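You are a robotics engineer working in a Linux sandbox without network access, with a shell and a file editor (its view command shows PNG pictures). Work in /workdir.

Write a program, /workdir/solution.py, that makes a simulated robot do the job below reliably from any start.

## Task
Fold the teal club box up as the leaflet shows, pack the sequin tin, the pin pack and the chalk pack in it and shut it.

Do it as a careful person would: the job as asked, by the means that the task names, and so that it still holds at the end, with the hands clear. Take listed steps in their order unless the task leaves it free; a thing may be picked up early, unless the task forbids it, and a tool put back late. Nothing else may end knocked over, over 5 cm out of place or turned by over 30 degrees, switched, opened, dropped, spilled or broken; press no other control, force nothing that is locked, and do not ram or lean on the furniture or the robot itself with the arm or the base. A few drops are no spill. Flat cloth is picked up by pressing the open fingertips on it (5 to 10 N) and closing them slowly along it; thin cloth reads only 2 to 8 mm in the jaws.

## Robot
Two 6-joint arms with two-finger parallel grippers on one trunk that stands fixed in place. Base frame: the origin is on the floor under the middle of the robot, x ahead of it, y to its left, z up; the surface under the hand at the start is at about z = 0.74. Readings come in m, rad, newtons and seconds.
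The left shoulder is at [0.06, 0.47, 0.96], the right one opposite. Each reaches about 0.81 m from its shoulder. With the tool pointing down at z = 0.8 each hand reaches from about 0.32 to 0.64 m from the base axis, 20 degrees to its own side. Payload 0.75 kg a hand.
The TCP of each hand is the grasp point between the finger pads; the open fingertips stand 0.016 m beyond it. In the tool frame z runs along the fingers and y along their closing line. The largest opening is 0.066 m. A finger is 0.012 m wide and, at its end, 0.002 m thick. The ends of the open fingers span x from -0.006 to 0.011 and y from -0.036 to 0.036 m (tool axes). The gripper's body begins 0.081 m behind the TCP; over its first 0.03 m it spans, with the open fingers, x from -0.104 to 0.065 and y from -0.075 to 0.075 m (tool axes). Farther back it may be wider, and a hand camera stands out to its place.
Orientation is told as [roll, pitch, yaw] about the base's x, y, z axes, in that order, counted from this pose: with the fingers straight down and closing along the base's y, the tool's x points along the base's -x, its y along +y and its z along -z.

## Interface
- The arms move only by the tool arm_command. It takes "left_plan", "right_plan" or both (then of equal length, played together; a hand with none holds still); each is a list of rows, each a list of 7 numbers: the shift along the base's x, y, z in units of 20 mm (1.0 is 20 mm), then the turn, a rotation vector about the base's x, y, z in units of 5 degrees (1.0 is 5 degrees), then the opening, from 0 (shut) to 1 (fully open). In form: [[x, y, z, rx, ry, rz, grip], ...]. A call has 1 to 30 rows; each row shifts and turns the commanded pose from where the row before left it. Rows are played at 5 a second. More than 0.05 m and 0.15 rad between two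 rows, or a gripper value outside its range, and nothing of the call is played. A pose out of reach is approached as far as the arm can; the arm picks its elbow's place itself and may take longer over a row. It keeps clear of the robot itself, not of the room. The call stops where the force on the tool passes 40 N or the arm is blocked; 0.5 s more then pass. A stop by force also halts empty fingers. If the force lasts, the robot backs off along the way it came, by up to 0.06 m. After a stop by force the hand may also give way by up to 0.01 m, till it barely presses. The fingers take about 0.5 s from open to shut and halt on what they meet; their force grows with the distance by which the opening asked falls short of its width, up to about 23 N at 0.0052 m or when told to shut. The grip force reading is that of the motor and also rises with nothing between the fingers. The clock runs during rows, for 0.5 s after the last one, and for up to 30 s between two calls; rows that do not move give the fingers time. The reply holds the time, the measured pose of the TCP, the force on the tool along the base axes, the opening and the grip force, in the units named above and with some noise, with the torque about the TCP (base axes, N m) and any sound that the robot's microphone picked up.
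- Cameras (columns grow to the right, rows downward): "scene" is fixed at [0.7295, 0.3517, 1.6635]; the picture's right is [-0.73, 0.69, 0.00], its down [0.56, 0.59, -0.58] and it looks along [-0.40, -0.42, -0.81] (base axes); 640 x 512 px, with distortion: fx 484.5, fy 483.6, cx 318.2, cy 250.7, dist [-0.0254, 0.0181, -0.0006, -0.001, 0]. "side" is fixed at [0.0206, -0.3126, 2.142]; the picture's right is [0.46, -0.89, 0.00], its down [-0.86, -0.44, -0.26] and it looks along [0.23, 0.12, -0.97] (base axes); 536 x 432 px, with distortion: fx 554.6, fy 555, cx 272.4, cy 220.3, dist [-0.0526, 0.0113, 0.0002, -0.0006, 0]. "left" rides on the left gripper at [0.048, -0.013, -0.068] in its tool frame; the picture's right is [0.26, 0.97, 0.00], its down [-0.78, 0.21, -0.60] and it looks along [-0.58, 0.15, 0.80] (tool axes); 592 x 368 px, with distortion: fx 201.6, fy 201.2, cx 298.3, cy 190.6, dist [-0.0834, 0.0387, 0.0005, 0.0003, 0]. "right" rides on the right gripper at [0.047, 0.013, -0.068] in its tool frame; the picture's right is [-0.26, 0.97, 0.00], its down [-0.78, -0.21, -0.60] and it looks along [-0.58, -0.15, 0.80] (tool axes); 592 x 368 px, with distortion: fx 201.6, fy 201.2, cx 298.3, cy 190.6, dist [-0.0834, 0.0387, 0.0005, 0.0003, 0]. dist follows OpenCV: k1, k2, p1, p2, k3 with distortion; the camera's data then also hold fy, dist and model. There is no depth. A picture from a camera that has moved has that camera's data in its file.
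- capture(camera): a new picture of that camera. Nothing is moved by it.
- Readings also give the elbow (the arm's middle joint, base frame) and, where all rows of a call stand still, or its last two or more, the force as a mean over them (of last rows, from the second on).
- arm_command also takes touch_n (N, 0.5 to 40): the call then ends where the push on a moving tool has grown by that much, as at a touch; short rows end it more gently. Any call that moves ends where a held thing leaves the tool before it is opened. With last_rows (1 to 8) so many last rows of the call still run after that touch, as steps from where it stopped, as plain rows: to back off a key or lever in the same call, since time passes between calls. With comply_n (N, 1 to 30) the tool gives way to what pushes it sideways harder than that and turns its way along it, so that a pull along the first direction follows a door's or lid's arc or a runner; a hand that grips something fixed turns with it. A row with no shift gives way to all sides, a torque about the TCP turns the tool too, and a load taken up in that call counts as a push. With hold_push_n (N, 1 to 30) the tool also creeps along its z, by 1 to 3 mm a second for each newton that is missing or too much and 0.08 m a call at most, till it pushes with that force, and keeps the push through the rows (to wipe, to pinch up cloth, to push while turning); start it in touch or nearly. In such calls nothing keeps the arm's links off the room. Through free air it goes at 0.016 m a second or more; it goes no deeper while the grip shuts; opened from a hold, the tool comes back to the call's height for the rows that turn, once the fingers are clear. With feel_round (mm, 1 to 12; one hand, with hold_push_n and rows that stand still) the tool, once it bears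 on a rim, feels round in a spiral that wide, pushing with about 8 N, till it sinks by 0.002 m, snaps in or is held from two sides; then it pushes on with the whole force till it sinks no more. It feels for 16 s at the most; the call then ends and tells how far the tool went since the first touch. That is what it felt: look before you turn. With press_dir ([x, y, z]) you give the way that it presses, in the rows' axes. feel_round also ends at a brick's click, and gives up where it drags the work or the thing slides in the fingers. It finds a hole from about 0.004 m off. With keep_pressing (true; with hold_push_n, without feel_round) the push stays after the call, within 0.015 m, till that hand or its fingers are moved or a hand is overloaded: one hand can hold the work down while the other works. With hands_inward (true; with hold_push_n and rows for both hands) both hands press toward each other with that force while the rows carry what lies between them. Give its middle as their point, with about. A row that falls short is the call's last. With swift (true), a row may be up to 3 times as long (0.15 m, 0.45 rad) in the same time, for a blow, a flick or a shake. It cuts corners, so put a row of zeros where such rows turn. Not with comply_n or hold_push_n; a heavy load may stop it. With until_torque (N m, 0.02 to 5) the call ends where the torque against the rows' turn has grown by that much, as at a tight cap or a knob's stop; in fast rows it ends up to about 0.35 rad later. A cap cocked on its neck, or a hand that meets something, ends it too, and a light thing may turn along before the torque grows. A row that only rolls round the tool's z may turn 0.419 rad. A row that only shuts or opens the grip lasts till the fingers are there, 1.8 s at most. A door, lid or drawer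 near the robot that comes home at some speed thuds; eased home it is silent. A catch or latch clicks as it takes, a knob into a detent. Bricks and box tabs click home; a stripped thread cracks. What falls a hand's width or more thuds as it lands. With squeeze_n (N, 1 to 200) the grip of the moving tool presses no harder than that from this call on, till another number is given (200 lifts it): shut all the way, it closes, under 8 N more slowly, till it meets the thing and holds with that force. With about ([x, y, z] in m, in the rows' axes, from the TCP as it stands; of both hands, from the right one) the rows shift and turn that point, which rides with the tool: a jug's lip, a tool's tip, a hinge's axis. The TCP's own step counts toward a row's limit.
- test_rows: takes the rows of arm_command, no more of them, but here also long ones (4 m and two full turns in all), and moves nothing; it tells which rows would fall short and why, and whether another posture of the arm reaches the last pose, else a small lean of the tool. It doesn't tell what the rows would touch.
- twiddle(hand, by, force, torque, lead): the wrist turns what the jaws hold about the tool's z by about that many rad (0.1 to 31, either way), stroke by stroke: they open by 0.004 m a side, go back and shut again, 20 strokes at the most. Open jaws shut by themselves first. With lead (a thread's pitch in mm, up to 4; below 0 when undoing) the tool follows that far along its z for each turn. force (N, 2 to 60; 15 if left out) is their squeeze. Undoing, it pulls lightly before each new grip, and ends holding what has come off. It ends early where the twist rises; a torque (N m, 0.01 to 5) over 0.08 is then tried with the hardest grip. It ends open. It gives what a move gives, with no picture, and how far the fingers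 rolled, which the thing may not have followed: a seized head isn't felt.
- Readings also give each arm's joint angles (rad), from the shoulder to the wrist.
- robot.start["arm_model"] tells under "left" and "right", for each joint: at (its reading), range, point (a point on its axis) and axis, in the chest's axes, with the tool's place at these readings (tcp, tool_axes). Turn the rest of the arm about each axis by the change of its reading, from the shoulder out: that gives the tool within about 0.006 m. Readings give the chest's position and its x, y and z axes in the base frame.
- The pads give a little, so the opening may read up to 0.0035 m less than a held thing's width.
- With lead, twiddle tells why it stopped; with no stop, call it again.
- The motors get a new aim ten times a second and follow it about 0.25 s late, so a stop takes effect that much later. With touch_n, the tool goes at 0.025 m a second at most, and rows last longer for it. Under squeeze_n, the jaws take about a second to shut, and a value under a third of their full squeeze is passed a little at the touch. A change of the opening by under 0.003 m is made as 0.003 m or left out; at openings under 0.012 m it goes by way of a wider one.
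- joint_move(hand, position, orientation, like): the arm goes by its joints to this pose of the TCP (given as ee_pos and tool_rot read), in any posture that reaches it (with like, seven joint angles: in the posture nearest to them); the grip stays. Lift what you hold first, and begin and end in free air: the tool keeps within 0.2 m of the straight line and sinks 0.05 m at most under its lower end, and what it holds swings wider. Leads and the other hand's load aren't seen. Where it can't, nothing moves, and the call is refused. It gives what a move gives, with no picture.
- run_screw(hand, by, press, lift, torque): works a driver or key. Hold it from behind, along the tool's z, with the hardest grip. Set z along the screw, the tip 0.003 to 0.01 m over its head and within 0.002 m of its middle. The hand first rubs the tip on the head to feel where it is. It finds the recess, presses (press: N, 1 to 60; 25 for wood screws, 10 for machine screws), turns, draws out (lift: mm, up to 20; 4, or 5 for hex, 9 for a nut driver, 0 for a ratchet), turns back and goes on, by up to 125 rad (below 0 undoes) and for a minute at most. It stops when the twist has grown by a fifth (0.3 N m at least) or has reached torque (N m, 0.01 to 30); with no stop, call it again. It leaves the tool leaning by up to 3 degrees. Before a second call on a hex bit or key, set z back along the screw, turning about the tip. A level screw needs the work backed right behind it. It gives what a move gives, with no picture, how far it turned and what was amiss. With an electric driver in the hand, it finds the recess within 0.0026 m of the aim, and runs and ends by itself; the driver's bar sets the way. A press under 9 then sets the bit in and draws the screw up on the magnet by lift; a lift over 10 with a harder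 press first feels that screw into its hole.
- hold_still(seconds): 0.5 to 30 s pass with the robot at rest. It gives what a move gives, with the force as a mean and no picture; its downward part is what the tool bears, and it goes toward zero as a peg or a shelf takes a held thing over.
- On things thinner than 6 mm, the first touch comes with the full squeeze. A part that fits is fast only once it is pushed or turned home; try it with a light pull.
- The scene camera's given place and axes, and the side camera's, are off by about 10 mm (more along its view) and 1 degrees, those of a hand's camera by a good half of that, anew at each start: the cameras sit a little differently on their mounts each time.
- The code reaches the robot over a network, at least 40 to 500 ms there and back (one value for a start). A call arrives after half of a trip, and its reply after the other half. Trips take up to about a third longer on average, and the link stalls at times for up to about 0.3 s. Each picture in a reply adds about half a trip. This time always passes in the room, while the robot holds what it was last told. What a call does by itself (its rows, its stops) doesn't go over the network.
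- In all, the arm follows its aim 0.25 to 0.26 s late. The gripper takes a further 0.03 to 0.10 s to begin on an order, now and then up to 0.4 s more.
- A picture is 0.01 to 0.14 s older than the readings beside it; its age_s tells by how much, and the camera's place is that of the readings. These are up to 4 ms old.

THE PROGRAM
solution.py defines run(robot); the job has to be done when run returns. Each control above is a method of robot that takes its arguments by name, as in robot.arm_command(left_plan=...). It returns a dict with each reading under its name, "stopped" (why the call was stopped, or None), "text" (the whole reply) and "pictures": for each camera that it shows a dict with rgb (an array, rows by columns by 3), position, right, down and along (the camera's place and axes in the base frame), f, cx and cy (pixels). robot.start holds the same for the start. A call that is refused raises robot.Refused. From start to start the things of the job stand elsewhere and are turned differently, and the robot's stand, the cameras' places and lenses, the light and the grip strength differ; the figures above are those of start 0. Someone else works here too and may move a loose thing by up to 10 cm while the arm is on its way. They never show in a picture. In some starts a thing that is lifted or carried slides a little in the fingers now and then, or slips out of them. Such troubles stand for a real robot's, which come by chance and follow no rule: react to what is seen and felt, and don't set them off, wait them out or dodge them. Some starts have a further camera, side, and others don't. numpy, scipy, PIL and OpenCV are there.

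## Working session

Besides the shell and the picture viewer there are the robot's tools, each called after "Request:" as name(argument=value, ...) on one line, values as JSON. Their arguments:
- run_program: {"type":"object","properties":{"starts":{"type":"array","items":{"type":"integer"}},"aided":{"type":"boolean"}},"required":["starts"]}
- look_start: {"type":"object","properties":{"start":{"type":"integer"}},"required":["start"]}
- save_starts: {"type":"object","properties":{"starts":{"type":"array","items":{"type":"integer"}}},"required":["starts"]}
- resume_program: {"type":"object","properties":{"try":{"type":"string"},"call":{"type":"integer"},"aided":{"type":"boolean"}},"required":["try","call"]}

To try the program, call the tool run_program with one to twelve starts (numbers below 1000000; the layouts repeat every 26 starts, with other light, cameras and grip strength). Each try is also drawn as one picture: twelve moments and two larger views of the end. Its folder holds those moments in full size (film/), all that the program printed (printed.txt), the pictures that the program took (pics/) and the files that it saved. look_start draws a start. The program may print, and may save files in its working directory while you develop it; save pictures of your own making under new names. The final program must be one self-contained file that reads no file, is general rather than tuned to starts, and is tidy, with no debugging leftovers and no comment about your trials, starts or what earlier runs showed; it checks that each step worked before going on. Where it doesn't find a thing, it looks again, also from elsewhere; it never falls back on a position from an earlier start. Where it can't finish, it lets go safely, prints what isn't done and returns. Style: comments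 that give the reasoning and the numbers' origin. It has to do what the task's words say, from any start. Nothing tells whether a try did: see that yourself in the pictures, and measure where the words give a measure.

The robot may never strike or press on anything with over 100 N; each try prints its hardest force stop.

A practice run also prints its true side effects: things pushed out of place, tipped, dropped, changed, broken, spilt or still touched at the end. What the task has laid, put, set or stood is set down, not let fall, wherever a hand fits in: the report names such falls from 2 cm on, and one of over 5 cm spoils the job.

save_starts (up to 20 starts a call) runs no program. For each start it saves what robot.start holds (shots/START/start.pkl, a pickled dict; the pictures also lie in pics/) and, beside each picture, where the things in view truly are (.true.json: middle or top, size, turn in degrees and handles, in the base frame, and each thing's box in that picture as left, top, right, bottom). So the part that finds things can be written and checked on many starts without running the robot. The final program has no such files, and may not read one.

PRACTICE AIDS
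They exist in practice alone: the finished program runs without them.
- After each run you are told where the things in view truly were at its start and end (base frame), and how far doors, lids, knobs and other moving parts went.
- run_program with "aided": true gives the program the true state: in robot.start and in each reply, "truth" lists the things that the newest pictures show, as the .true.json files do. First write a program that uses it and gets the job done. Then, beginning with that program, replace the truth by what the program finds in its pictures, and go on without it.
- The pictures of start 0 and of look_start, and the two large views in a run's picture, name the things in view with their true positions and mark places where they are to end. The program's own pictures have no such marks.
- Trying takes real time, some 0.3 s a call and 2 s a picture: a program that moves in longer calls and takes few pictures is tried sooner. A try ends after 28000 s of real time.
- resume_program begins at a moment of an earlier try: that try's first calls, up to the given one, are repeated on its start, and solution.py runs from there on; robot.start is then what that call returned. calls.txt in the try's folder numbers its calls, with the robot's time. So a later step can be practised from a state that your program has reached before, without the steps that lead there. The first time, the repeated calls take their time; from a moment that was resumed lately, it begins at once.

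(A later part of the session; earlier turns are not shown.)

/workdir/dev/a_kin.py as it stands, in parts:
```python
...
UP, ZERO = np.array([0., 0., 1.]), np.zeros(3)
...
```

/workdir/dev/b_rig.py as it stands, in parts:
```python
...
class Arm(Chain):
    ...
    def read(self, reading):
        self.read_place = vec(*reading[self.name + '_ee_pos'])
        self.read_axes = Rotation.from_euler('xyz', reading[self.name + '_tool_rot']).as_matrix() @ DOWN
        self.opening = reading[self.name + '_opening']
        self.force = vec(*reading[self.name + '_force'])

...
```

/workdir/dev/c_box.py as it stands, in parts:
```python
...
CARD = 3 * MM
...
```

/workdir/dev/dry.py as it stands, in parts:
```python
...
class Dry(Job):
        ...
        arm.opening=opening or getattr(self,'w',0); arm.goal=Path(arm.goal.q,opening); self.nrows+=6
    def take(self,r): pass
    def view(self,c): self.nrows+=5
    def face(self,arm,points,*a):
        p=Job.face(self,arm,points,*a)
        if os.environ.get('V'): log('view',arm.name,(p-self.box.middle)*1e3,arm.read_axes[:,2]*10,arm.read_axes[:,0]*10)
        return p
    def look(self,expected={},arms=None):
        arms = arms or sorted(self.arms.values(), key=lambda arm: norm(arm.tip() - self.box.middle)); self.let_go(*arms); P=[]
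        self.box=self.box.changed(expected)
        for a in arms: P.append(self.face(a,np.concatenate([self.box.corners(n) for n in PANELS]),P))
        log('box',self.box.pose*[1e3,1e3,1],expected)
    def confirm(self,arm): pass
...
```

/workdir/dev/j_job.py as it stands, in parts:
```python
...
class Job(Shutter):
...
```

```bash
cd /workdir/dev; python3 - <<'E'
s=open('dry.py').read()
s=s.replace("    def take(self,r): pass\n","""    def take(self,r): pass
    def follow(self,grip,way,shift=ZERO):
        m=Job.follow(self,grip,way,shift)
        if getattr(self,'pinching',0): grip.arm.opening=3*CARD
        return m
    def pinch_front(self,ways):
        self.pinching=1
        try: return Job.pinch_front(self,ways)
        finally: self.pinching=0
    def press_front(self,top,clicks): Job.press_front(self,top,clicks); self.clicks+=2
""")
open('dry.py','w').write(s)
E
(time (seq 0 25 | xargs -P 3 -I{} sh -c 'python3 dry.py {} > /tmp/dry_{}.txt 2>&1')) 2>&1 | grep real; for i in $(seq 0 25); do echo "$i: $(grep -c . /tmp/dry_$i.txt) $(grep 'TROUBLE\|Error\|missing\|SETB' /tmp/dry_$i.txt) $(grep '===' /tmp/dry_$i.txt | tail -1)"; done
```

```text
real	4m52.722s
0: 53  === shut cpu 23.51 rows 4392
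1: 53  === shut cpu 22.86 rows 4288
2: 53  === shut cpu 22.62 rows 4322
3: 53  === shut cpu 22.97 rows 4308
4: 53  === shut cpu 23.57 rows 4357
5: 53  === shut cpu 22.97 rows 4336
6: 55  === shut cpu 23.89 rows 4318
7: 53  === shut cpu 22.82 rows 4320
8: 53  === shut cpu 22.96 rows 4255
9: 51  === shut cpu 20.67 rows 4123
10: 53  === shut cpu 21.71 rows 4291
11: 53  === shut cpu 21.53 rows 4240
12: 53  === shut cpu 21.35 rows 4280
13: 53  === shut cpu 21.35 rows 4263
14: 53  === shut cpu 21.71 rows 4295
15: 53  === shut cpu 21.09 rows 4266
16: 53  === shut cpu 20.57 rows 4260
17: 53  === shut cpu 20.94 rows 4311
18: 53  === shut cpu 22.05 rows 4303
19: 53  === shut cpu 23.09 rows 4354
20: 53  === shut cpu 22.34 rows 4254
21: 53  === shut cpu 21.76 rows 4234
22: 53  === shut cpu 21.86 rows 4245
23: 53  === shut cpu 21.96 rows 4213
24: 53  === shut cpu 22.54 rows 4339
25: 53  === shut cpu 21.5 rows 4272
```

Request:
run_program(starts=[105,106,107,109,111,112,113,114,115,117,118,128], aided=true)

```text
start 105: the program ran to its end; ended at 1515 s after 606 calls; force stops 0; side effects: none; picture: runs/074_start105/film.png
truly, at the start (base frame, m): teal club box middle [0.538, -0.198, 0.741], turned 9.0 degrees; sequin tin middle [0.42, -0.394, 0.75], turned -15.0 degrees; teal club box inside top [0.538, -0.196, 0.743], turned 9.0 degrees; pin pack middle [0.389, -0.505, 0.75], turned 89.0 degrees; chalk pack middle [0.458, 0.257, 0.749], turned -173.0 degrees; teal club box left lid wing middle [0.408, -0.006, 0.741], turned to 0.0 degrees (shut 90.0, open 0.0); teal club box left back ear middle [0.413, -0.11, 0.741], turned to 0.0 degrees (shut 90.0, open 0.0); teal club box left front ear middle [0.445, -0.321, 0.741], turned to -0.0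 degrees (shut 90.0, open 0.0); teal club box lid middle [0.508, 0.006, 0.741], turned to 0.0 degrees (shut 90.0, open 0.0); teal club box lid flap middle [0.493, 0.101, 0.741], turned to 0.0 degrees (shut 90.0, open 0.0); teal club box left side middle [0.429, -0.214, 0.741], turned to 0.0 degrees (shut 90.0, open 0.0); teal club box back wall middle [0.522, -0.093, 0.741], turned to -0.0 degrees (shut 90.0, open 0.0); teal club box inner wall middle [0.562, -0.356, 0.741], turned to 0.0 degrees (shut 90.0, open 0.0); teal club box wall top middle [0.558, -0.33, 0.741], turned to -0.0 degrees (shut 90.0, open 0.0); teal club box front wall middle [0.554, -0.303, 0.741], turned to -0.0 degrees (shut 90.0, open 0.0); teal club box right lid wing middle [0.606, 0.024, 0.741], turned to 0.0 degrees (shut 90.0, open 0.0)
truly, at the end (base frame, m): teal club box middle [0.406, -0.006, 0.741], turned 2.0 degrees; sequin tin middle [0.368, 0.011, 0.753], turned -59.0 degrees; teal club box inside top [0.406, -0.004, 0.743], turned 2.0 degrees; pin pack middle [0.439, 0.018, 0.753], turned 179.0 degrees; chalk pack middle [0.404, -0.035, 0.752], turned 3.0 degrees; white lead middle [0.48, 0.503, 0.743]; white plug middle [0.501, 0.599, 0.746], turned 0.0 degrees; teal club box wall top middle [0.409, -0.084, 0.79], turned to 80.1 degrees (shut 90.0, open 0.0); teal club box left front ear middle [0.352, -0.086, 0.766], turned to 89.6 degrees (shut 90.0, open 0.0); teal club box front wall middle [0.409, -0.088, 0.766], turned to 89.5 degrees (shut 90.0, open 0.0); teal club box inner wall middle [0.409, -0.081, 0.767], turned to 98.9 degrees (shut 90.0, open 0.0); teal club box left back ear middle [0.344, 0.071, 0.766], turned to 89.5 degrees (shut 90.0, open 0.0); teal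 club box back wall middle [0.404, 0.077, 0.766], turned to 87.9 degrees (shut 90.0, open 0.0); teal club box lid flap middle [0.409, -0.076, 0.763], turned to 85.3 degrees (shut 90.0, open 0.0); teal club box right front ear middle [0.466, -0.082, 0.766], turned to 89.6 degrees (shut 90.0, open 0.0); teal club box right back ear middle [0.463, 0.073, 0.766], turned to 92.2 degrees (shut 90.0, open 0.0)
truly, parts that move: teal club box left lid wing turns from 90 (shut) to 0 (open) degrees: 0 at the start, -0.3 to 148.6 on the way, 87.8 at the end; teal club box left back ear turns from 90 (shut) to 0 (open) degrees: 0 at the start, -55.1 to 159.1 on the way, 89.5 at the end; teal club box left front ear turns from 90 (shut) to 0 (open) degrees: -0 at the start, -55.1 to 149 on the way, 89.6 at the end; teal club box lid turns from 90 (shut) to 0 (open) degrees: 0 at the start, -0.2 to 94.5 on the way, 94.5 at the end; teal club box lid flap turns from 90 (shut) to 0 (open) degrees: 0 at the start, 0 to 118.8 on the way, 85.3 at the end; teal club box left side turns from 90 (shut) to 0 (open) degrees: 0 at the start, 0 to 153.8 on the way, 89.9 at the end; teal club box back wall turns from 90 (shut) to 0 (open) degrees: -0 at the start, -1.1 to 90.6 on the way, 87.9 at the end; teal club box inner wall turns from 90 (shut) to 0 (open) degrees: 0 at the start, -0.1 to 108.2 on the way, 98.9 at the end

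start 106: the program ran to its end; ended at 1307 s after 515 calls; force stops 0; side effects: none; picture: runs/074_start106/film.png
truly, at the start (base frame, m): teal club box middle [0.521, -0.175, 0.741], turned 12.0 degrees; sequin tin middle [0.54, -0.447, 0.75], turned 60.0 degrees; teal club box inside top [0.52, -0.173, 0.743], turned 12.0 degrees; pin pack middle [0.406, -0.414, 0.75], turned 133.0 degrees; chalk pack middle [0.5, 0.233, 0.749], turned -128.0 degrees; teal club box left front ear middle [0.436, -0.303, 0.741], turned to -0.0 degrees (shut 90.0, open 0.0); teal club box left lid wing middle [0.378, 0.008, 0.741], turned to 0.0 degrees (shut 90.0, open 0.0); teal club box left side middle [0.413, -0.198, 0.741], turned to 0.0 degrees (shut 90.0, open 0.0); teal club box left back ear middle [0.39, -0.096, 0.741], turned to 0.0 degrees (shut 90.0, open 0.0); teal club box lid middle [0.477, 0.027, 0.741], turned to 0.0 degrees (shut 90.0, open 0.0); teal club box wall top middle [0.549, -0.305, 0.741], turned to -0.0 degrees (shut 90.0, open 0.0); teal club box front wall middle [0.543, -0.278, 0.741], turned to -0.0 degrees (shut 90.0, open 0.0); teal club box inner wall middle [0.555, -0.331, 0.741], turned to 0.0 degrees (shut 90.0, open 0.0); teal club box lid flap middle [0.456, 0.12, 0.741], turned to 0.0 degrees (shut 90.0, open 0.0); teal club box back wall middle [0.498, -0.071, 0.741], turned to -0.0 degrees (shut 90.0, open 0.0); teal club box right lid wing middle [0.574, 0.051, 0.741], turned to 0.0 degrees (shut 90.0, open 0.0)
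truly, at the end (base frame, m): teal club box middle [0.406, -0.072, 0.742], turned 0.0 degrees; sequin tin middle [0.54, -0.447, 0.75], turned 60.0 degrees; teal club box inside top [0.406, -0.071, 0.743], turned 0.0 degrees; pin pack middle [0.406, -0.414, 0.75], turned 133.0 degrees; chalk pack middle [0.512, 0.32, 0.749], turned 179.0 degrees; teal club box inner wall middle [0.406, -0.163, 0.795], turned to 73.1 degrees (shut 90.0, open 0.0); teal club box right side middle [0.495, -0.073, 0.766], turned to 85.8 degrees (shut 90.0, open 0.0); teal club box right back ear middle [0.468, 0.003, 0.767], turned to 94.2 degrees (shut 90.0, open 0.0); teal club box right lid wing middle [0.509, 0.136, 0.742], turned to 0.5 degrees (shut 90.0, open 0.0); teal club box right front ear middle [0.465, -0.154, 0.768], turned to 84.0 degrees (shut 90.0, open 0.0); teal club box lid middle [0.408, 0.134, 0.742], turned to -0.2 degrees (shut 90.0, open 0.0); teal club box wall top middle [0.405, -0.184, 0.783], turned to 31.6 degrees (shut 90.0, open 0.0); teal club box back wall middle [0.407, 0.033, 0.742], turned to 0.2 degrees (shut 90.0, open 0.0); teal club box front wall middle [0.405, -0.169, 0.76], turned to 51.6 degrees (shut 90.0, open 0.0); teal club box left front ear middle [0.348, -0.152, 0.766], turned to 86.1 degrees (shut 90.0, open 0.0); teal club box left back ear middle [0.347, 0.004, 0.766], turned to 95.0 degrees (shut 90.0, open 0.0)
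truly, parts that move: teal club box left front ear turns from 90 (shut) to 0 (open) degrees: -0 at the start, -58.9 to 139.9 on the way, 86.1 at the end; teal club box left lid wing turns from 90 (shut) to 0 (open) degrees: 0 at the start, 0 to 0.1 on the way, 0.1 at the end; teal club box left side turns from 90 (shut) to 0 (open) degrees: 0 at the start, 0 to 154.9 on the way, 88.5 at the end; teal club box left back ear turns from 90 (shut) to 0 (open) degrees: 0 at the start, -58.9 to 166.7 on the way, 95 at the end; teal club box lid turns from 90 (shut) to 0 (open) degrees: 0 at the start, -1.5 to 0.2 on the way, -0.2 at the end; teal club box wall top turns from 90 (shut) to 0 (open) degrees: -0 at the start, -0 to 60.1 on the way, 31.6 at the end; teal club box front wall turns from 90 (shut) to 0 (open) degrees: -0 at the start, -0 to 92.1 on the way, 51.6 at the end; teal club box inner wall turns from 90 (shut) to 0 (open) degrees: 0 at the start, 0 to 124.5 on the way, 73.1 at the end

start 107: the program ran to its end; ended at 1596 s after 552 calls; force stops 0; side effects: none; picture: runs/074_start107/film.png
truly, at the start (base frame, m): teal club box middle [0.417, -0.182, 0.741], turned 0.0 degrees; sequin tin middle [0.318, -0.48, 0.75], turned -141.0 degrees; teal club box inside top [0.417, -0.181, 0.743], turned 0.0 degrees; pin pack middle [0.408, -0.44, 0.75], turned 154.0 degrees; chalk pack middle [0.497, 0.279, 0.749], turned -112.0 degrees; teal club box left lid wing middle [0.318, 0.028, 0.741], turned to 0.0 degrees (shut 90.0, open 0.0); teal club box left back ear middle [0.307, -0.076, 0.741], turned to 0.0 degrees (shut 90.0, open 0.0); teal club box lid middle [0.418, 0.024, 0.741], turned to 0.0 degrees (shut 90.0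, open 0.0); teal club box back wall middle [0.418, -0.076, 0.741], turned to -0.0 degrees (shut 90.0, open 0.0); teal club box inner wall middle [0.416, -0.342, 0.741], turned to 0.0 degrees (shut 90.0, open 0.0); teal club box left side middle [0.307, -0.182, 0.741], turned to 0.0 degrees (shut 90.0, open 0.0); teal club box wall top middle [0.417, -0.315, 0.741], turned to -0.0 degrees (shut 90.0, open 0.0); teal club box lid flap middle [0.419, 0.12, 0.741], turned to 0.0 degrees (shut 90.0, open 0.0); teal club box front wall middle [0.417, -0.288, 0.741], turned to -0.0 degrees (shut 90.0, open 0.0); teal club box left front ear middle [0.306, -0.289, 0.741], turned to -0.0 degrees (shut 90.0, open 0.0); teal club box right lid wing middle [0.519, 0.027, 0.741], turned to 0.0 degrees (shut 90.0, open 0.0)
truly, at the end (base frame, m): teal club box middle [0.41, -0.012, 0.741], turned 1.0 degrees; sequin tin middle [0.365, 0.007, 0.753], turned 1.0 degrees; teal club box inside top [0.41, -0.01, 0.743], turned 1.0 degrees; pin pack middle [0.44, 0.013, 0.753], turned 1.0 degrees; chalk pack middle [0.408, -0.042, 0.752], turned 1.0 degrees; white lead middle [0.43, 0.453, 0.743]; white plug middle [0.409, 0.549, 0.746], turned 0.0 degrees; teal club box wall top middle [0.412, -0.09, 0.79], turned to 80.0 degrees (shut 90.0, open 0.0); teal club box left front ear middle [0.355, -0.092, 0.766], turned to 89.6 degrees (shut 90.0, open 0.0); teal club box front wall middle [0.412, -0.093, 0.766], turned to 89.5 degrees (shut 90.0, open 0.0); teal club box inner wall middle [0.412, -0.086, 0.767], turned to 99.0 degrees (shut 90.0, open 0.0); teal club box lid flap middle [0.412, -0.082, 0.763], turned to 85.6 degrees (shut 90.0, open 0.0); teal club box left back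 ear middle [0.348, 0.065, 0.766], turned to 89.5 degrees (shut 90.0, open 0.0); teal club box back wall middle [0.408, 0.071, 0.766], turned to 88.2 degrees (shut 90.0, open 0.0); teal club box right front ear middle [0.469, -0.089, 0.766], turned to 89.6 degrees (shut 90.0, open 0.0); teal club box right back ear middle [0.468, 0.068, 0.766], turned to 89.5 degrees (shut 90.0, open 0.0)
truly, parts that move: teal club box left lid wing turns from 90 (shut) to 0 (open) degrees: 0 at the start, 0 to 150.4 on the way, 88.2 at the end; teal club box left back ear turns from 90 (shut) to 0 (open) degrees: 0 at the start, -39.4 to 159.8 on the way, 89.5 at the end; teal club box lid turns from 90 (shut) to 0 (open) degrees: 0 at the start, 0 to 94.2 on the way, 94.2 at the end; teal club box back wall turns from 90 (shut) to 0 (open) degrees: -0 at the start, -0.2 to 90.6 on the way, 88.2 at the end; teal club box inner wall turns from 90 (shut) to 0 (open) degrees: 0 at the start, 0 to 107.6 on the way, 99 at the end; teal club box left side turns from 90 (shut) to 0 (open) degrees: 0 at the start, 0 to 149.6 on the way, 89.9 at the end; teal club box wall top turns from 90 (shut) to 0 (open) degrees: -0 at the start, -0 to 97.2 on the way, 80 at the end; teal club box lid flap turns from 90 (shut) to 0 (open) degrees: 0 at the start, 0 to 124 on the way, 85.6 at the end

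start 109: the program ran to its end; ended at 1521 s after 588 calls; force stops 0; side effects: none; picture: runs/074_start109/film.png
truly, at the start (base frame, m): teal club box middle [0.478, -0.164, 0.741], turned 26.0 degrees; sequin tin middle [0.372, -0.367, 0.75], turned 102.0 degrees; teal club box inside top [0.477, -0.163, 0.743], turned 26.0 degrees; pin pack middle [0.564, -0.432, 0.75], turned -138.0 degrees; chalk pack middle [0.56, 0.279, 0.749], turned -95.0 degrees; teal club box lid middle [0.389, 0.021, 0.741], turned to -0.0 degrees (shut 90.0, open 0.0); teal club box lid flap middle [0.347, 0.108, 0.741], turned to 0.0 degrees (shut 90.0, open 0.0); teal club box left lid wing middle [0.297, -0.019, 0.741], turned to 0.0 degrees (shut 90.0, open 0.0); teal club box right lid wing middle [0.478, 0.068, 0.741], turned to 0.0 degrees (shut 90.0, open 0.0); teal club box back wall middle [0.432, -0.069, 0.741], turned to -0.0 degrees (shut 90.0, open 0.0); teal club box left back ear middle [0.333, -0.118, 0.741], turned to 0.0 degrees (shut 90.0, open 0.0); teal club box right back ear middle [0.532, -0.022, 0.741], turned to 0.0 degrees (shut 90.0, open 0.0); teal club box left front ear middle [0.425, -0.309, 0.741], turned to -0.0 degrees (shut 90.0, open 0.0); teal club box left side middle [0.378, -0.212, 0.741], turned to 0.0 degrees (shut 90.0, open 0.0); teal club box front wall middle [0.524, -0.26, 0.741], turned to -0.0 degrees (shut 90.0, open 0.0); teal club box wall top middle [0.536, -0.284, 0.741], turned to -0.0 degrees (shut 90.0, open 0.0)
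truly, at the end (base frame, m): teal club box middle [0.399, -0.011, 0.741], turned 3.0 degrees; sequin tin middle [0.359, 0.008, 0.753], turned -178.0 degrees; teal club box inside top [0.399, -0.009, 0.743], turned 3.0 degrees; pin pack middle [0.434, 0.016, 0.753], turned -178.0 degrees; chalk pack middle [0.406, -0.042, 0.752], turned 4.0 degrees; white lead middle [0.48, 0.503, 0.743]; white plug middle [0.459, 0.599, 0.746], turned 0.0 degrees; white plug middle [0.501, 0.599, 0.746], turned 0.0 degrees; teal club box wall top middle [0.402, -0.089, 0.79], turned to 79.9 degrees (shut 90.0, open 0.0); teal club box left front ear middle [0.345, -0.092, 0.766], turned to 89.6 degrees (shut 90.0, open 0.0); teal club box front wall middle [0.402, -0.092, 0.766], turned to 89.5 degrees (shut 90.0, open 0.0); teal club box inner wall middle [0.402, -0.085, 0.767], turned to 99.1 degrees (shut 90.0, open 0.0); teal club box lid flap middle [0.402, -0.081, 0.763], turned to 84.8 degrees (shut 90.0, open 0.0); teal club box back wall middle [0.395, 0.072, 0.766], turned to 87.5 degrees (shut 90.0, open 0.0); teal club box left back ear middle [0.336, 0.065, 0.766], turned to 89.4 degrees (shut 90.0, open 0.0); teal club box right front ear middle [0.459, -0.086, 0.766], turned to 89.6 degrees (shut 90.0, open 0.0)
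truly, parts that move: teal club box lid turns from 90 (shut) to 0 (open) degrees: -0 at the start, -0.1 to 94.9 on the way, 94.9 at the end; teal club box lid flap turns from 90 (shut) to 0 (open) degrees: 0 at the start, 0 to 120.5 on the way, 84.8 at the end; teal club box left lid wing turns from 90 (shut) to 0 (open) degrees: 0 at the start, -0.2 to 150 on the way, 87.8 at the end; teal club box right lid wing turns from 90 (shut) to 0 (open) degrees: 0 at the start, 0 to 155.5 on the way, 90.6 at the end; teal club box back wall turns from 90 (shut) to 0 (open) degrees: -0 at the start, -1.2 to 90.6 on the way, 87.5 at the end; teal club box left back ear turns from 90 (shut) to 0 (open) degrees: 0 at the start, -64.3 to 156.3 on the way, 89.4 at the end; teal club box right back ear turns from 90 (shut) to 0 (open) degrees: 0 at the start, -38.7 to 171.4 on the way, 89.8 at the end; teal club box left front ear turns from 90 (shut) to 0 (open) degrees: -0 at the start, -64.4 to 139.7 on the way, 89.6 at the end

start 111: the program ran to its end; ended at 1405 s after 576 calls; force stops 0; side effects: none; picture: runs/074_start111/film.png
truly, at the start (base frame, m): teal club box middle [0.445, -0.173, 0.741], turned 13.0 degrees; sequin tin middle [0.477, -0.425, 0.75], turned -114.0 degrees; teal club box inside top [0.444, -0.171, 0.743], turned 13.0 degrees; pin pack middle [0.299, -0.409, 0.75], turned -139.0 degrees; chalk pack middle [0.424, 0.232, 0.749], turned 143.0 degrees; teal club box left lid wing middle [0.298, 0.007, 0.741], turned to 0.0 degrees (shut 90.0, open 0.0); teal club box left back ear middle [0.313, -0.096, 0.741], turned to 0.0 degrees (shut 90.0, open 0.0); teal club box lid middle [0.397, 0.028, 0.741], turned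 to 0.0 degrees (shut 90.0, open 0.0); teal club box back wall middle [0.42, -0.07, 0.741], turned to -0.0 degrees (shut 90.0, open 0.0); teal club box lid flap middle [0.374, 0.121, 0.741], turned to 0.0 degrees (shut 90.0, open 0.0); teal club box left side middle [0.337, -0.199, 0.741], turned to 0.0 degrees (shut 90.0, open 0.0); teal club box right lid wing middle [0.494, 0.054, 0.741], turned to 0.0 degrees (shut 90.0, open 0.0); teal club box right back ear middle [0.528, -0.045, 0.741], turned to 0.0 degrees (shut 90.0, open 0.0); teal club box left front ear middle [0.362, -0.303, 0.741], turned to -0.0 degrees (shut 90.0, open 0.0); teal club box inner wall middle [0.482, -0.329, 0.741], turned to 0.0 degrees (shut 90.0, open 0.0); teal club box wall top middle [0.476, -0.302, 0.741], turned to -0.0 degrees (shut 90.0, open 0.0)
truly, at the end (base frame, m): teal club box middle [0.392, -0.07, 0.742], turned 1.0 degrees; sequin tin middle [0.477, -0.425, 0.75], turned -114.0 degrees; teal club box inside top [0.392, -0.068, 0.743], turned 1.0 degrees; pin pack middle [0.299, -0.409, 0.75], turned -139.0 degrees; chalk pack middle [0.459, 0.318, 0.749], turned 179.0 degrees; teal club box inner wall middle [0.393, -0.162, 0.795], turned to 71.1 degrees (shut 90.0, open 0.0); teal club box right back ear middle [0.453, 0.006, 0.767], turned to 96.1 degrees (shut 90.0, open 0.0); teal club box right side middle [0.481, -0.069, 0.766], turned to 85.9 degrees (shut 90.0, open 0.0); teal club box right front ear middle [0.452, -0.151, 0.768], turned to 83.7 degrees (shut 90.0, open 0.0); teal club box right lid wing middle [0.49, 0.14, 0.742], turned to 0.1 degrees (shut 90.0, open 0.0); teal club box lid middle [0.39, 0.136, 0.742], turned to -0.1 degrees (shut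 90.0, open 0.0); teal club box wall top middle [0.394, -0.183, 0.782], turned to 34.2 degrees (shut 90.0, open 0.0); teal club box back wall middle [0.391, 0.036, 0.742], turned to 0.0 degrees (shut 90.0, open 0.0); teal club box front wall middle [0.393, -0.167, 0.76], turned to 49.6 degrees (shut 90.0, open 0.0); teal club box left front ear middle [0.334, -0.152, 0.767], turned to 84.3 degrees (shut 90.0, open 0.0); teal club box left back ear middle [0.33, 0.004, 0.767], turned to 97.5 degrees (shut 90.0, open 0.0)
truly, parts that move: teal club box left lid wing turns from 90 (shut) to 0 (open) degrees: 0 at the start, 0 to 0.1 on the way, 0.1 at the end; teal club box left back ear turns from 90 (shut) to 0 (open) degrees: 0 at the start, -37.3 to 170.2 on the way, 97.5 at the end; teal club box lid turns from 90 (shut) to 0 (open) degrees: 0 at the start, -0.3 to 0.2 on the way, -0.1 at the end; teal club box back wall turns from 90 (shut) to 0 (open) degrees: -0 at the start, -0.3 to 0.3 on the way, 0 at the end; teal club box lid flap turns from 90 (shut) to 0 (open) degrees: 0 at the start, 0 to 0.2 on the way, 0.2 at the end; teal club box left side turns from 90 (shut) to 0 (open) degrees: 0 at the start, 0 to 149.1 on the way, 86.6 at the end; teal club box right lid wing turns from 90 (shut) to 0 (open) degrees: 0 at the start, 0 to 0.1 on the way, 0.1 at the end; teal club box right back ear turns from 90 (shut) to 0 (open) degrees: 0 at the start, -34.3 to 171.3 on the way, 96.1 at the end

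start 112: the program ran to its end; ended at 1131 s after 430 calls; force stops 0; side effects: none; picture: runs/074_start112/film.png
truly, at the start (base frame, m): teal club box middle [0.466, -0.147, 0.741], turned -7.0 degrees; sequin tin middle [0.489, -0.496, 0.75], turned -100.0 degrees; teal club box inside top [0.466, -0.146, 0.743], turned -7.0 degrees; pin pack middle [0.622, -0.356, 0.75], turned -166.0 degrees; chalk pack middle [0.445, 0.271, 0.749], turned -140.0 degrees; teal club box inner wall middle [0.445, -0.306, 0.741], turned to 0.0 degrees (shut 90.0, open 0.0); teal club box wall top middle [0.449, -0.279, 0.741], turned to -0.0 degrees (shut 90.0, open 0.0); teal club box left front ear middle [0.343, -0.24, 0.741], turned to -0.0 degrees (shut 90.0, open 0.0); teal club box front wall middle [0.452, -0.252, 0.741], turned to -0.0 degrees (shut 90.0, open 0.0); teal club box left side middle [0.356, -0.133, 0.741], turned to 0.0 degrees (shut 90.0, open 0.0); teal club box right front ear middle [0.562, -0.268, 0.741], turned to -0.0 degrees (shut 90.0, open 0.0); teal club box left back ear middle [0.37, -0.029, 0.741], turned to 0.0 degrees (shut 90.0, open 0.0); teal club box left lid wing middle [0.393, 0.073, 0.741], turned to 0.0 degrees (shut 90.0, open 0.0); teal club box right side middle [0.576, -0.162, 0.741], turned to 0.0 degrees (shut 90.0, open 0.0); teal club box back wall middle [0.48, -0.042, 0.741], turned to -0.0 degrees (shut 90.0, open 0.0); teal club box lid middle [0.493, 0.057, 0.741], turned to 0.0 degrees (shut 90.0, open 0.0)
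truly, at the end (base frame, m): teal club box middle [0.404, -0.073, 0.742], turned 0.0 degrees; sequin tin middle [0.489, -0.496, 0.75], turned -100.0 degrees; teal club box inside top [0.404, -0.072, 0.743], turned 0.0 degrees; pin pack middle [0.622, -0.356, 0.75], turned -166.0 degrees; chalk pack middle [0.469, 0.327, 0.749], turned 179.0 degrees; teal club box wall top middle [0.404, -0.152, 0.79], turned to 83.9 degrees (shut 90.0, open 0.0); teal club box right side middle [0.49, -0.073, 0.766], turned to 89.8 degrees (shut 90.0, open 0.0); teal club box right back ear middle [0.463, 0.005, 0.766], turned to 89.9 degrees (shut 90.0, open 0.0); teal club box right lid wing middle [0.503, 0.137, 0.742], turned to 0.3 degrees (shut 90.0, open 0.0); teal club box lid middle [0.402, 0.133, 0.742], turned to -0.0 degrees (shut 90.0, open 0.0); teal club box right front ear middle [0.462, -0.151, 0.766], turned to 89.6 degrees (shut 90.0, open 0.0); teal club box inner wall middle [0.404, -0.148, 0.767], turned to 95.2 degrees (shut 90.0, open 0.0); teal club box front wall middle [0.405, -0.155, 0.766], turned to 89.4 degrees (shut 90.0, open 0.0); teal club box back wall middle [0.403, 0.033, 0.742], turned to 0.0 degrees (shut 90.0, open 0.0); teal club box left back ear middle [0.344, 0.006, 0.765], turned to 87.0 degrees (shut 90.0, open 0.0); teal club box left front ear middle [0.347, -0.152, 0.766], turned to 89.6 degrees (shut 90.0, open 0.0)
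truly, parts that move: teal club box inner wall turns from 90 (shut) to 0 (open) degrees: 0 at the start, 0 to 110.7 on the way, 95.2 at the end; teal club box wall top turns from 90 (shut) to 0 (open) degrees: -0 at the start, -0 to 96.4 on the way, 83.9 at the end; teal club box left front ear turns from 90 (shut) to 0 (open) degrees: -0 at the start, -62.1 to 146.7 on the way, 89.6 at the end; teal club box front wall turns from 90 (shut) to 0 (open) degrees: -0 at the start, -0 to 93.7 on the way, 89.4 at the end; teal club box left side turns from 90 (shut) to 0 (open) degrees: 0 at the start, 0 to 156 on the way, 89.9 at the end; teal club box right front ear turns from 90 (shut) to 0 (open) degrees: -0 at the start, -45.6 to 136.7 on the way, 89.6 at the end; teal club box left back ear turns from 90 (shut) to 0 (open) degrees: 0 at the start, -62.1 to 155.9 on the way, 87 at the end; teal club box left lid wing turns from 90 (shut) to 0 (open) degrees: 0 at the start, 0 to 0.1 on the way, 0.1 at the end

start 113: the program ran to its end; ended at 1574 s after 587 calls; force stops 0; side effects: none; picture: runs/074_start113/film.png
truly, at the start (base frame, m): teal club box middle [0.43, -0.152, 0.741], turned 31.0 degrees; sequin tin middle [0.603, -0.491, 0.75], turned 77.0 degrees; teal club box inside top [0.429, -0.151, 0.743], turned 31.0 degrees; pin pack middle [0.386, -0.475, 0.75], turned -101.0 degrees; chalk pack middle [0.604, 0.278, 0.749], turned -52.0 degrees; teal club box lid middle [0.323, 0.024, 0.741], turned to -0.0 degrees (shut 90.0, open 0.0); teal club box right lid wing middle [0.407, 0.079, 0.741], turned to 0.0 degrees (shut 90.0, open 0.0); teal club box lid flap middle [0.273, 0.106, 0.741], turned to 0.0 degrees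 (shut 90.0, open 0.0); teal club box back wall middle [0.375, -0.062, 0.741], turned to -0.0 degrees (shut 90.0, open 0.0); teal club box right back ear middle [0.47, -0.005, 0.741], turned to 0.0 degrees (shut 90.0, open 0.0); teal club box left lid wing middle [0.236, -0.026, 0.741], turned to 0.0 degrees (shut 90.0, open 0.0); teal club box left back ear middle [0.281, -0.12, 0.741], turned to 0.0 degrees (shut 90.0, open 0.0); teal club box left front ear middle [0.392, -0.302, 0.741], turned to -0.0 degrees (shut 90.0, open 0.0); teal club box wall top middle [0.5, -0.266, 0.741], turned to -0.0 degrees (shut 90.0, open 0.0); teal club box inner wall middle [0.514, -0.289, 0.741], turned to 0.0 degrees (shut 90.0, open 0.0); teal club box right side middle [0.525, -0.095, 0.741], turned to -0.0 degrees (shut 90.0, open 0.0)
truly, at the end (base frame, m): teal club box middle [0.404, -0.006, 0.741], turned 2.0 degrees; sequin tin middle [0.365, 0.01, 0.753], turned -176.0 degrees; teal club box inside top [0.404, -0.005, 0.743], turned 2.0 degrees; pin pack middle [0.432, 0.017, 0.753], turned 1.0 degrees; chalk pack middle [0.406, -0.033, 0.752], turned 3.0 degrees; white lead middle [0.43, 0.503, 0.743]; white plug middle [0.409, 0.599, 0.746], turned 0.0 degrees; white plug middle [0.451, 0.599, 0.746], turned 0.0 degrees; teal club box wall top middle [0.407, -0.085, 0.79], turned to 81.8 degrees (shut 90.0, open 0.0); teal club box left front ear middle [0.349, -0.087, 0.766], turned to 89.6 degrees (shut 90.0, open 0.0); teal club box front wall middle [0.407, -0.088, 0.766], turned to 89.5 degrees (shut 90.0, open 0.0); teal club box inner wall middle [0.407, -0.081, 0.767], turned to 97.3 degrees (shut 90.0, open 0.0); teal club box left back ear middle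 [0.341, 0.07, 0.766], turned to 89.5 degrees (shut 90.0, open 0.0); teal club box back wall middle [0.4, 0.076, 0.766], turned to 88.0 degrees (shut 90.0, open 0.0); teal club box lid flap middle [0.406, -0.077, 0.763], turned to 85.3 degrees (shut 90.0, open 0.0); teal club box right front ear middle [0.464, -0.082, 0.766], turned to 89.6 degrees (shut 90.0, open 0.0)
truly, parts that move: teal club box lid turns from 90 (shut) to 0 (open) degrees: -0 at the start, -0 to 94.5 on the way, 94.5 at the end; teal club box right lid wing turns from 90 (shut) to 0 (open) degrees: 0 at the start, 0 to 154.3 on the way, 90.1 at the end; teal club box lid flap turns from 90 (shut) to 0 (open) degrees: 0 at the start, 0 to 119.7 on the way, 85.3 at the end; teal club box back wall turns from 90 (shut) to 0 (open) degrees: -0 at the start, -1 to 90.6 on the way, 88 at the end; teal club box right back ear turns from 90 (shut) to 0 (open) degrees: 0 at the start, -35.5 to 161.2 on the way, 92.7 at the end; teal club box left lid wing turns from 90 (shut) to 0 (open) degrees: 0 at the start, 0 to 149.1 on the way, 87.8 at the end; teal club box left back ear turns from 90 (shut) to 0 (open) degrees: 0 at the start, -40.2 to 157.5 on the way, 89.5 at the end; teal club box left front ear turns from 90 (shut) to 0 (open) degrees: -0 at the start, -40.3 to 146.8 on the way, 89.6 at the end

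start 114: the program ran to its end; ended at 1443 s after 548 calls; force stops 0; side effects: none; picture: runs/074_start114/film.png
truly, at the start (base frame, m): teal club box middle [0.433, -0.138, 0.741], turned 27.0 degrees; sequin tin middle [0.537, -0.448, 0.75], turned -21.0 degrees; teal club box inside top [0.432, -0.137, 0.743], turned 27.0 degrees; pin pack middle [0.362, -0.539, 0.75], turned 160.0 degrees; chalk pack middle [0.32, 0.252, 0.749], turned 148.0 degrees; teal club box left front ear middle [0.384, -0.285, 0.741], turned to -0.0 degrees (shut 90.0, open 0.0); teal club box left lid wing middle [0.248, 0.002, 0.741], turned to 0.0 degrees (shut 90.0, open 0.0); teal club box lid middle [0.339, 0.045, 0.741], turned to 0.0 degrees (shut 90.0, open 0.0); teal club box left side middle [0.335, -0.189, 0.741], turned to 0.0 degrees (shut 90.0, open 0.0); teal club box left back ear middle [0.287, -0.095, 0.741], turned to 0.0 degrees (shut 90.0, open 0.0); teal club box back wall middle [0.385, -0.044, 0.741], turned to -0.0 degrees (shut 90.0, open 0.0); teal club box lid flap middle [0.295, 0.13, 0.741], turned to 0.0 degrees (shut 90.0, open 0.0); teal club box wall top middle [0.494, -0.257, 0.741], turned to -0.0 degrees (shut 90.0, open 0.0); teal club box front wall middle [0.482, -0.233, 0.741], turned to -0.0 degrees (shut 90.0, open 0.0); teal club box inner wall middle [0.506, -0.281, 0.741], turned to 0.0 degrees (shut 90.0, open 0.0); teal club box right lid wing middle [0.427, 0.094, 0.741], turned to 0.0 degrees (shut 90.0, open 0.0)
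truly, at the end (base frame, m): teal club box middle [0.402, -0.001, 0.741], turned 2.0 degrees; teal club box inside top [0.402, 0.0, 0.743], turned 2.0 degrees; pin pack middle [0.438, 0.021, 0.753], turned -179.0 degrees; chalk pack middle [0.405, -0.033, 0.752], turned 2.0 degrees; white lead middle [0.38, 0.503, 0.743]; white plug middle [0.359, 0.599, 0.746], turned 0.0 degrees; teal club box wall top middle [0.404, -0.08, 0.79], turned to 80.0 degrees (shut 90.0, open 0.0); teal club box left front ear middle [0.346, -0.081, 0.766], turned to 89.6 degrees (shut 90.0, open 0.0); teal club box front wall middle [0.404, -0.083, 0.766], turned to 89.5 degrees (shut 90.0, open 0.0); teal club box inner wall middle [0.404, -0.076, 0.767], turned to 99.0 degrees (shut 90.0, open 0.0); teal club box left back ear middle [0.34, 0.076, 0.766], turned to 89.5 degrees (shut 90.0, open 0.0); teal club box back wall middle [0.4, 0.081, 0.766], turned to 89.2 degrees (shut 90.0, open 0.0); teal club box lid flap middle [0.404, -0.072, 0.763], turned to 86.8 degrees (shut 90.0, open 0.0); teal club box right front ear middle [0.461, -0.078, 0.766], turned to 89.6 degrees (shut 90.0, open 0.0); teal club box right back ear middle [0.459, 0.078, 0.766], turned to 90.4 degrees (shut 90.0, open 0.0); teal club box left side middle [0.315, -0.004, 0.766], turned to 89.5 degrees (shut 90.0, open 0.0)
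truly, parts that move: teal club box left front ear turns from 90 (shut) to 0 (open) degrees: -0 at the start, -34.4 to 148.6 on the way, 89.6 at the end; teal club box left lid wing turns from 90 (shut) to 0 (open) degrees: 0 at the start, 0 to 150.6 on the way, 87.8 at the end; teal club box lid turns from 90 (shut) to 0 (open) degrees: 0 at the start, -0.3 to 93.2 on the way, 93.2 at the end; teal club box left side turns from 90 (shut) to 0 (open) degrees: 0 at the start, 0 to 148.3 on the way, 89.5 at the end; teal club box left back ear turns from 90 (shut) to 0 (open) degrees: 0 at the start, -34.3 to 157.5 on the way, 89.5 at the end; teal club box back wall turns from 90 (shut) to 0 (open) degrees: -0 at the start, -1 to 90.5 on the way, 89.2 at the end; teal club box lid flap turns from 90 (shut) to 0 (open) degrees: 0 at the start, 0 to 115.6 on the way, 86.8 at the end; teal club box wall top turns from 90 (shut) to 0 (open) degrees: -0 at the start, -0 to 97.4 on the way, 80 at the end

start 115: the program ran to its end; ended at 1417 s after 527 calls; force stops 0; side effects: none; picture: runs/074_start115/film.png
truly, at the start (base frame, m): teal club box middle [0.353, -0.105, 0.741], turned -17.0 degrees; sequin tin middle [0.466, -0.497, 0.75], turned 90.0 degrees; teal club box inside top [0.354, -0.103, 0.743], turned -17.0 degrees; pin pack middle [0.321, -0.419, 0.75], turned 35.0 degrees; chalk pack middle [0.334, 0.286, 0.749], turned 1.0 degrees; teal club box back wall middle [0.384, -0.003, 0.741], turned to -0.0 degrees (shut 90.0, open 0.0); teal club box left back ear middle [0.278, 0.028, 0.741], turned to 0.0 degrees (shut 90.0, open 0.0); teal club box lid middle [0.413, 0.093, 0.741], turned to 0.0 degrees (shut 90.0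, open 0.0); teal club box left lid wing middle [0.318, 0.125, 0.741], turned to 0.0 degrees (shut 90.0, open 0.0); teal club box left side middle [0.247, -0.073, 0.741], turned to 0.0 degrees (shut 90.0, open 0.0); teal club box right back ear middle [0.489, -0.036, 0.741], turned to 0.0 degrees (shut 90.0, open 0.0); teal club box right lid wing middle [0.51, 0.067, 0.741], turned to 0.0 degrees (shut 90.0, open 0.0); teal club box lid flap middle [0.441, 0.185, 0.741], turned to 0.0 degrees (shut 90.0, open 0.0); teal club box right side middle [0.459, -0.137, 0.741], turned to 0.0 degrees (shut 90.0, open 0.0); teal club box front wall middle [0.323, -0.206, 0.741], turned to -0.0 degrees (shut 90.0, open 0.0); teal club box left front ear middle [0.216, -0.176, 0.741], turned to -0.0 degrees (shut 90.0, open 0.0)
truly, at the end (base frame, m): teal club box middle [0.392, -0.007, 0.741], turned 2.0 degrees; sequin tin middle [0.354, 0.01, 0.753], turned -178.0 degrees; teal club box inside top [0.392, -0.005, 0.743], turned 2.0 degrees; pin pack middle [0.424, 0.016, 0.753], turned -179.0 degrees; chalk pack middle [0.394, -0.038, 0.752], turned -179.0 degrees; white lead middle [0.38, 0.503, 0.743]; white plug middle [0.359, 0.599, 0.746], turned 0.0 degrees; white plug middle [0.401, 0.599, 0.746], turned 0.0 degrees; teal club box wall top middle [0.394, -0.085, 0.79], turned to 79.9 degrees (shut 90.0, open 0.0); teal club box left front ear middle [0.337, -0.087, 0.766], turned to 89.6 degrees (shut 90.0, open 0.0); teal club box front wall middle [0.394, -0.088, 0.766], turned to 89.5 degrees (shut 90.0, open 0.0); teal club box inner wall middle [0.394, -0.081, 0.767], turned to 99.1 degrees (shut 90.0, open 0.0); teal club box back wall middle [0.389, 0.076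, 0.766], turned to 87.9 degrees (shut 90.0, open 0.0); teal club box left back ear middle [0.329, 0.07, 0.766], turned to 89.5 degrees (shut 90.0, open 0.0); teal club box lid flap middle [0.394, -0.077, 0.763], turned to 85.3 degrees (shut 90.0, open 0.0); teal club box right front ear middle [0.452, -0.083, 0.766], turned to 89.6 degrees (shut 90.0, open 0.0)
truly, parts that move: teal club box back wall turns from 90 (shut) to 0 (open) degrees: -0 at the start, -1 to 90.6 on the way, 87.9 at the end; teal club box left back ear turns from 90 (shut) to 0 (open) degrees: 0 at the start, -40.5 to 153.5 on the way, 89.5 at the end; teal club box lid turns from 90 (shut) to 0 (open) degrees: 0 at the start, -0.2 to 94.5 on the way, 94.5 at the end; teal club box left lid wing turns from 90 (shut) to 0 (open) degrees: 0 at the start, 0 to 146.7 on the way, 87.8 at the end; teal club box left side turns from 90 (shut) to 0 (open) degrees: 0 at the start, 0 to 149.8 on the way, 89.8 at the end; teal club box right back ear turns from 90 (shut) to 0 (open) degrees: 0 at the start, -38.3 to 172 on the way, 92.9 at the end; teal club box right lid wing turns from 90 (shut) to 0 (open) degrees: 0 at the start, 0 to 151.5 on the way, 88.4 at the end; teal club box lid flap turns from 90 (shut) to 0 (open) degrees: 0 at the start, 0 to 118.3 on the way, 85.3 at the end

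start 117: the program ran to its end; ended at 1345 s after 548 calls; force stops 0; side effects: none; picture: runs/074_start117/film.png
truly, at the start (base frame, m): teal club box middle [0.409, -0.166, 0.741], turned -15.0 degrees; sequin tin middle [0.433, -0.485, 0.75], turned 124.0 degrees; teal club box inside top [0.41, -0.164, 0.743], turned -15.0 degrees; pin pack middle [0.587, -0.447, 0.75], turned 36.0 degrees; chalk pack middle [0.288, 0.23, 0.749], turned 117.0 degrees; teal club box left back ear middle [0.329, -0.036, 0.741], turned to 0.0 degrees (shut 90.0, open 0.0); teal club box left lid wing middle [0.365, 0.062, 0.741], turned to 0.0 degrees (shut 90.0, open 0.0); teal club box left side middle [0.302, -0.138, 0.741], turned to 0.0 degrees (shut 90.0, open 0.0); teal club box back wall middle [0.436, -0.064, 0.741], turned to -0.0 degrees (shut 90.0, open 0.0); teal club box lid middle [0.462, 0.033, 0.741], turned to 0.0 degrees (shut 90.0, open 0.0); teal club box inner wall middle [0.368, -0.321, 0.741], turned to 0.0 degrees (shut 90.0, open 0.0); teal club box wall top middle [0.375, -0.295, 0.741], turned to -0.0 degrees (shut 90.0, open 0.0); teal club box front wall middle [0.382, -0.268, 0.741], turned to -0.0 degrees (shut 90.0, open 0.0); teal club box left front ear middle [0.275, -0.242, 0.741], turned to -0.0 degrees (shut 90.0, open 0.0); teal club box right front ear middle [0.489, -0.298, 0.741], turned to -0.0 degrees (shut 90.0, open 0.0); teal club box lid flap middle [0.486, 0.126, 0.741], turned to 0.0 degrees (shut 90.0, open 0.0)
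truly, at the end (base frame, m): teal club box middle [0.402, -0.008, 0.741], turned 1.0 degrees; sequin tin middle [0.363, 0.011, 0.753], turned -179.0 degrees; teal club box inside top [0.402, -0.007, 0.743], turned 1.0 degrees; pin pack middle [0.437, 0.019, 0.753], turned 0.0 degrees; chalk pack middle [0.399, -0.035, 0.752], turned -179.0 degrees; white lead middle [0.38, 0.503, 0.743]; teal club box wall top middle [0.404, -0.087, 0.79], turned to 80.1 degrees (shut 90.0, open 0.0); teal club box left front ear middle [0.346, -0.088, 0.766], turned to 89.6 degrees (shut 90.0, open 0.0); teal club box front wall middle [0.404, -0.09, 0.766], turned to 89.5 degrees (shut 90.0, open 0.0); teal club box inner wall middle [0.403, -0.083, 0.767], turned to 98.9 degrees (shut 90.0, open 0.0); teal club box left back ear middle [0.34, 0.069, 0.766], turned to 89.4 degrees (shut 90.0, open 0.0); teal club box back wall middle [0.4, 0.074, 0.766], turned to 87.9 degrees (shut 90.0, open 0.0); teal club box lid flap middle [0.403, -0.079, 0.763], turned to 85.2 degrees (shut 90.0, open 0.0); teal club box right front ear middle [0.461, -0.086, 0.766], turned to 89.6 degrees (shut 90.0, open 0.0); teal club box right back ear middle [0.46, 0.071, 0.766], turned to 90.1 degrees (shut 90.0, open 0.0); teal club box left side middle [0.315, -0.01, 0.766], turned to 89.6 degrees (shut 90.0, open 0.0)
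truly, parts that move: teal club box left back ear turns from 90 (shut) to 0 (open) degrees: 0 at the start, -36.9 to 158.5 on the way, 89.4 at the end; teal club box left lid wing turns from 90 (shut) to 0 (open) degrees: 0 at the start, 0 to 148.5 on the way, 87.8 at the end; teal club box left side turns from 90 (shut) to 0 (open) degrees: 0 at the start, 0 to 149 on the way, 89.6 at the end; teal club box back wall turns from 90 (shut) to 0 (open) degrees: -0 at the start, -0.3 to 90.5 on the way, 87.9 at the end; teal club box lid turns from 90 (shut) to 0 (open) degrees: 0 at the start, -0.1 to 94.6 on the way, 94.6 at the end; teal club box inner wall turns from 90 (shut) to 0 (open) degrees: 0 at the start, 0 to 108.1 on the way, 98.9 at the end; teal club box wall top turns from 90 (shut) to 0 (open) degrees: -0 at the start, -0 to 97.4 on the way, 80.1 at the end; teal club box front wall turns from 90 (shut) to 0 (open) degrees: -0 at the start, -0 to 95.6 on the way, 89.5 at the end

start 118: the program ran to its end; ended at 1335 s after 526 calls; force stops 0; side effects: none; picture: runs/074_start118/film.png
truly, at the start (base frame, m): teal club box middle [0.382, -0.096, 0.741], turned 35.0 degrees; sequin tin middle [0.339, -0.393, 0.75], turned -114.0 degrees; teal club box inside top [0.381, -0.095, 0.743], turned 35.0 degrees; pin pack middle [0.393, -0.5, 0.75], turned -18.0 degrees; chalk pack middle [0.284, 0.257, 0.749], turned -58.0 degrees; teal club box back wall middle [0.321, -0.01, 0.741], turned to -0.0 degrees (shut 90.0, open 0.0); teal club box left back ear middle [0.231, -0.075, 0.741], turned to 0.0 degrees (shut 90.0, open 0.0); teal club box lid middle [0.262, 0.072, 0.741], turned to -0.0 degrees (shut 90.0,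 open 0.0); teal club box left lid wing middle [0.179, 0.016, 0.741], turned to 0.0 degrees (shut 90.0, open 0.0); teal club box left side middle [0.292, -0.16, 0.741], turned to 0.0 degrees (shut 90.0, open 0.0); teal club box right back ear middle [0.411, 0.054, 0.741], turned to 0.0 degrees (shut 90.0, open 0.0); teal club box right lid wing middle [0.342, 0.133, 0.741], turned to 0.0 degrees (shut 90.0, open 0.0); teal club box right side middle [0.472, -0.032, 0.741], turned to -0.0 degrees (shut 90.0, open 0.0); teal club box lid flap middle [0.207, 0.15, 0.741], turned to 0.0 degrees (shut 90.0, open 0.0); teal club box front wall middle [0.443, -0.182, 0.741], turned to -0.0 degrees (shut 90.0, open 0.0); teal club box left front ear middle [0.354, -0.248, 0.741], turned to -0.0 degrees (shut 90.0, open 0.0)
truly, at the end (base frame, m): teal club box middle [0.398, -0.078, 0.742], turned 0.0 degrees; sequin tin middle [0.339, -0.393, 0.75], turned -114.0 degrees; teal club box inside top [0.398, -0.076, 0.743], turned 0.0 degrees; pin pack middle [0.393, -0.5, 0.75], turned -18.0 degrees; chalk pack middle [0.354, 0.346, 0.749], turned 1.0 degrees; teal club box right side middle [0.485, -0.078, 0.766], turned to 88.4 degrees (shut 90.0, open 0.0); teal club box right back ear middle [0.458, -0.001, 0.766], turned to 92.5 degrees (shut 90.0, open 0.0); teal club box inner wall middle [0.397, -0.17, 0.795], turned to 71.3 degrees (shut 90.0, open 0.0); teal club box right front ear middle [0.455, -0.159, 0.766], turned to 85.9 degrees (shut 90.0, open 0.0); teal club box left back ear middle [0.337, 0.001, 0.767], turned to 87.6 degrees (shut 90.0, open 0.0); teal club box wall top middle [0.397, -0.191, 0.782], turned to 34.3 degrees (shut 90.0, open 0.0);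 teal club box front wall middle [0.397, -0.175, 0.76], turned to 49.6 degrees (shut 90.0, open 0.0); teal club box back wall middle [0.398, 0.028, 0.742], turned to 0.0 degrees (shut 90.0, open 0.0); teal club box left side middle [0.31, -0.078, 0.766], turned to 86.5 degrees (shut 90.0, open 0.0); teal club box right lid wing middle [0.499, 0.131, 0.742], turned to 0.1 degrees (shut 90.0, open 0.0); teal club box left front ear middle [0.338, -0.159, 0.767], turned to 84.2 degrees (shut 90.0, open 0.0)
truly, parts that move: teal club box back wall turns from 90 (shut) to 0 (open) degrees: -0 at the start, -0.3 to 0.1 on the way, 0 at the end; teal club box left back ear turns from 90 (shut) to 0 (open) degrees: 0 at the start, -35.6 to 156.4 on the way, 87.6 at the end; teal club box lid turns from 90 (shut) to 0 (open) degrees: -0 at the start, -0.2 to 0.2 on the way, -0 at the end; teal club box left lid wing turns from 90 (shut) to 0 (open) degrees: 0 at the start, 0 to 0.2 on the way, 0.1 at the end; teal club box left side turns from 90 (shut) to 0 (open) degrees: 0 at the start, 0 to 148.6 on the way, 86.5 at the end; teal club box right back ear turns from 90 (shut) to 0 (open) degrees: 0 at the start, -61.2 to 163.7 on the way, 92.5 at the end; teal club box right lid wing turns from 90 (shut) to 0 (open) degrees: 0 at the start, 0 to 0.1 on the way, 0.1 at the end; teal club box right side turns from 90 (shut) to 0 (open) degrees: -0 at the start, -0 to 155.9 on the way, 88.4 at the end

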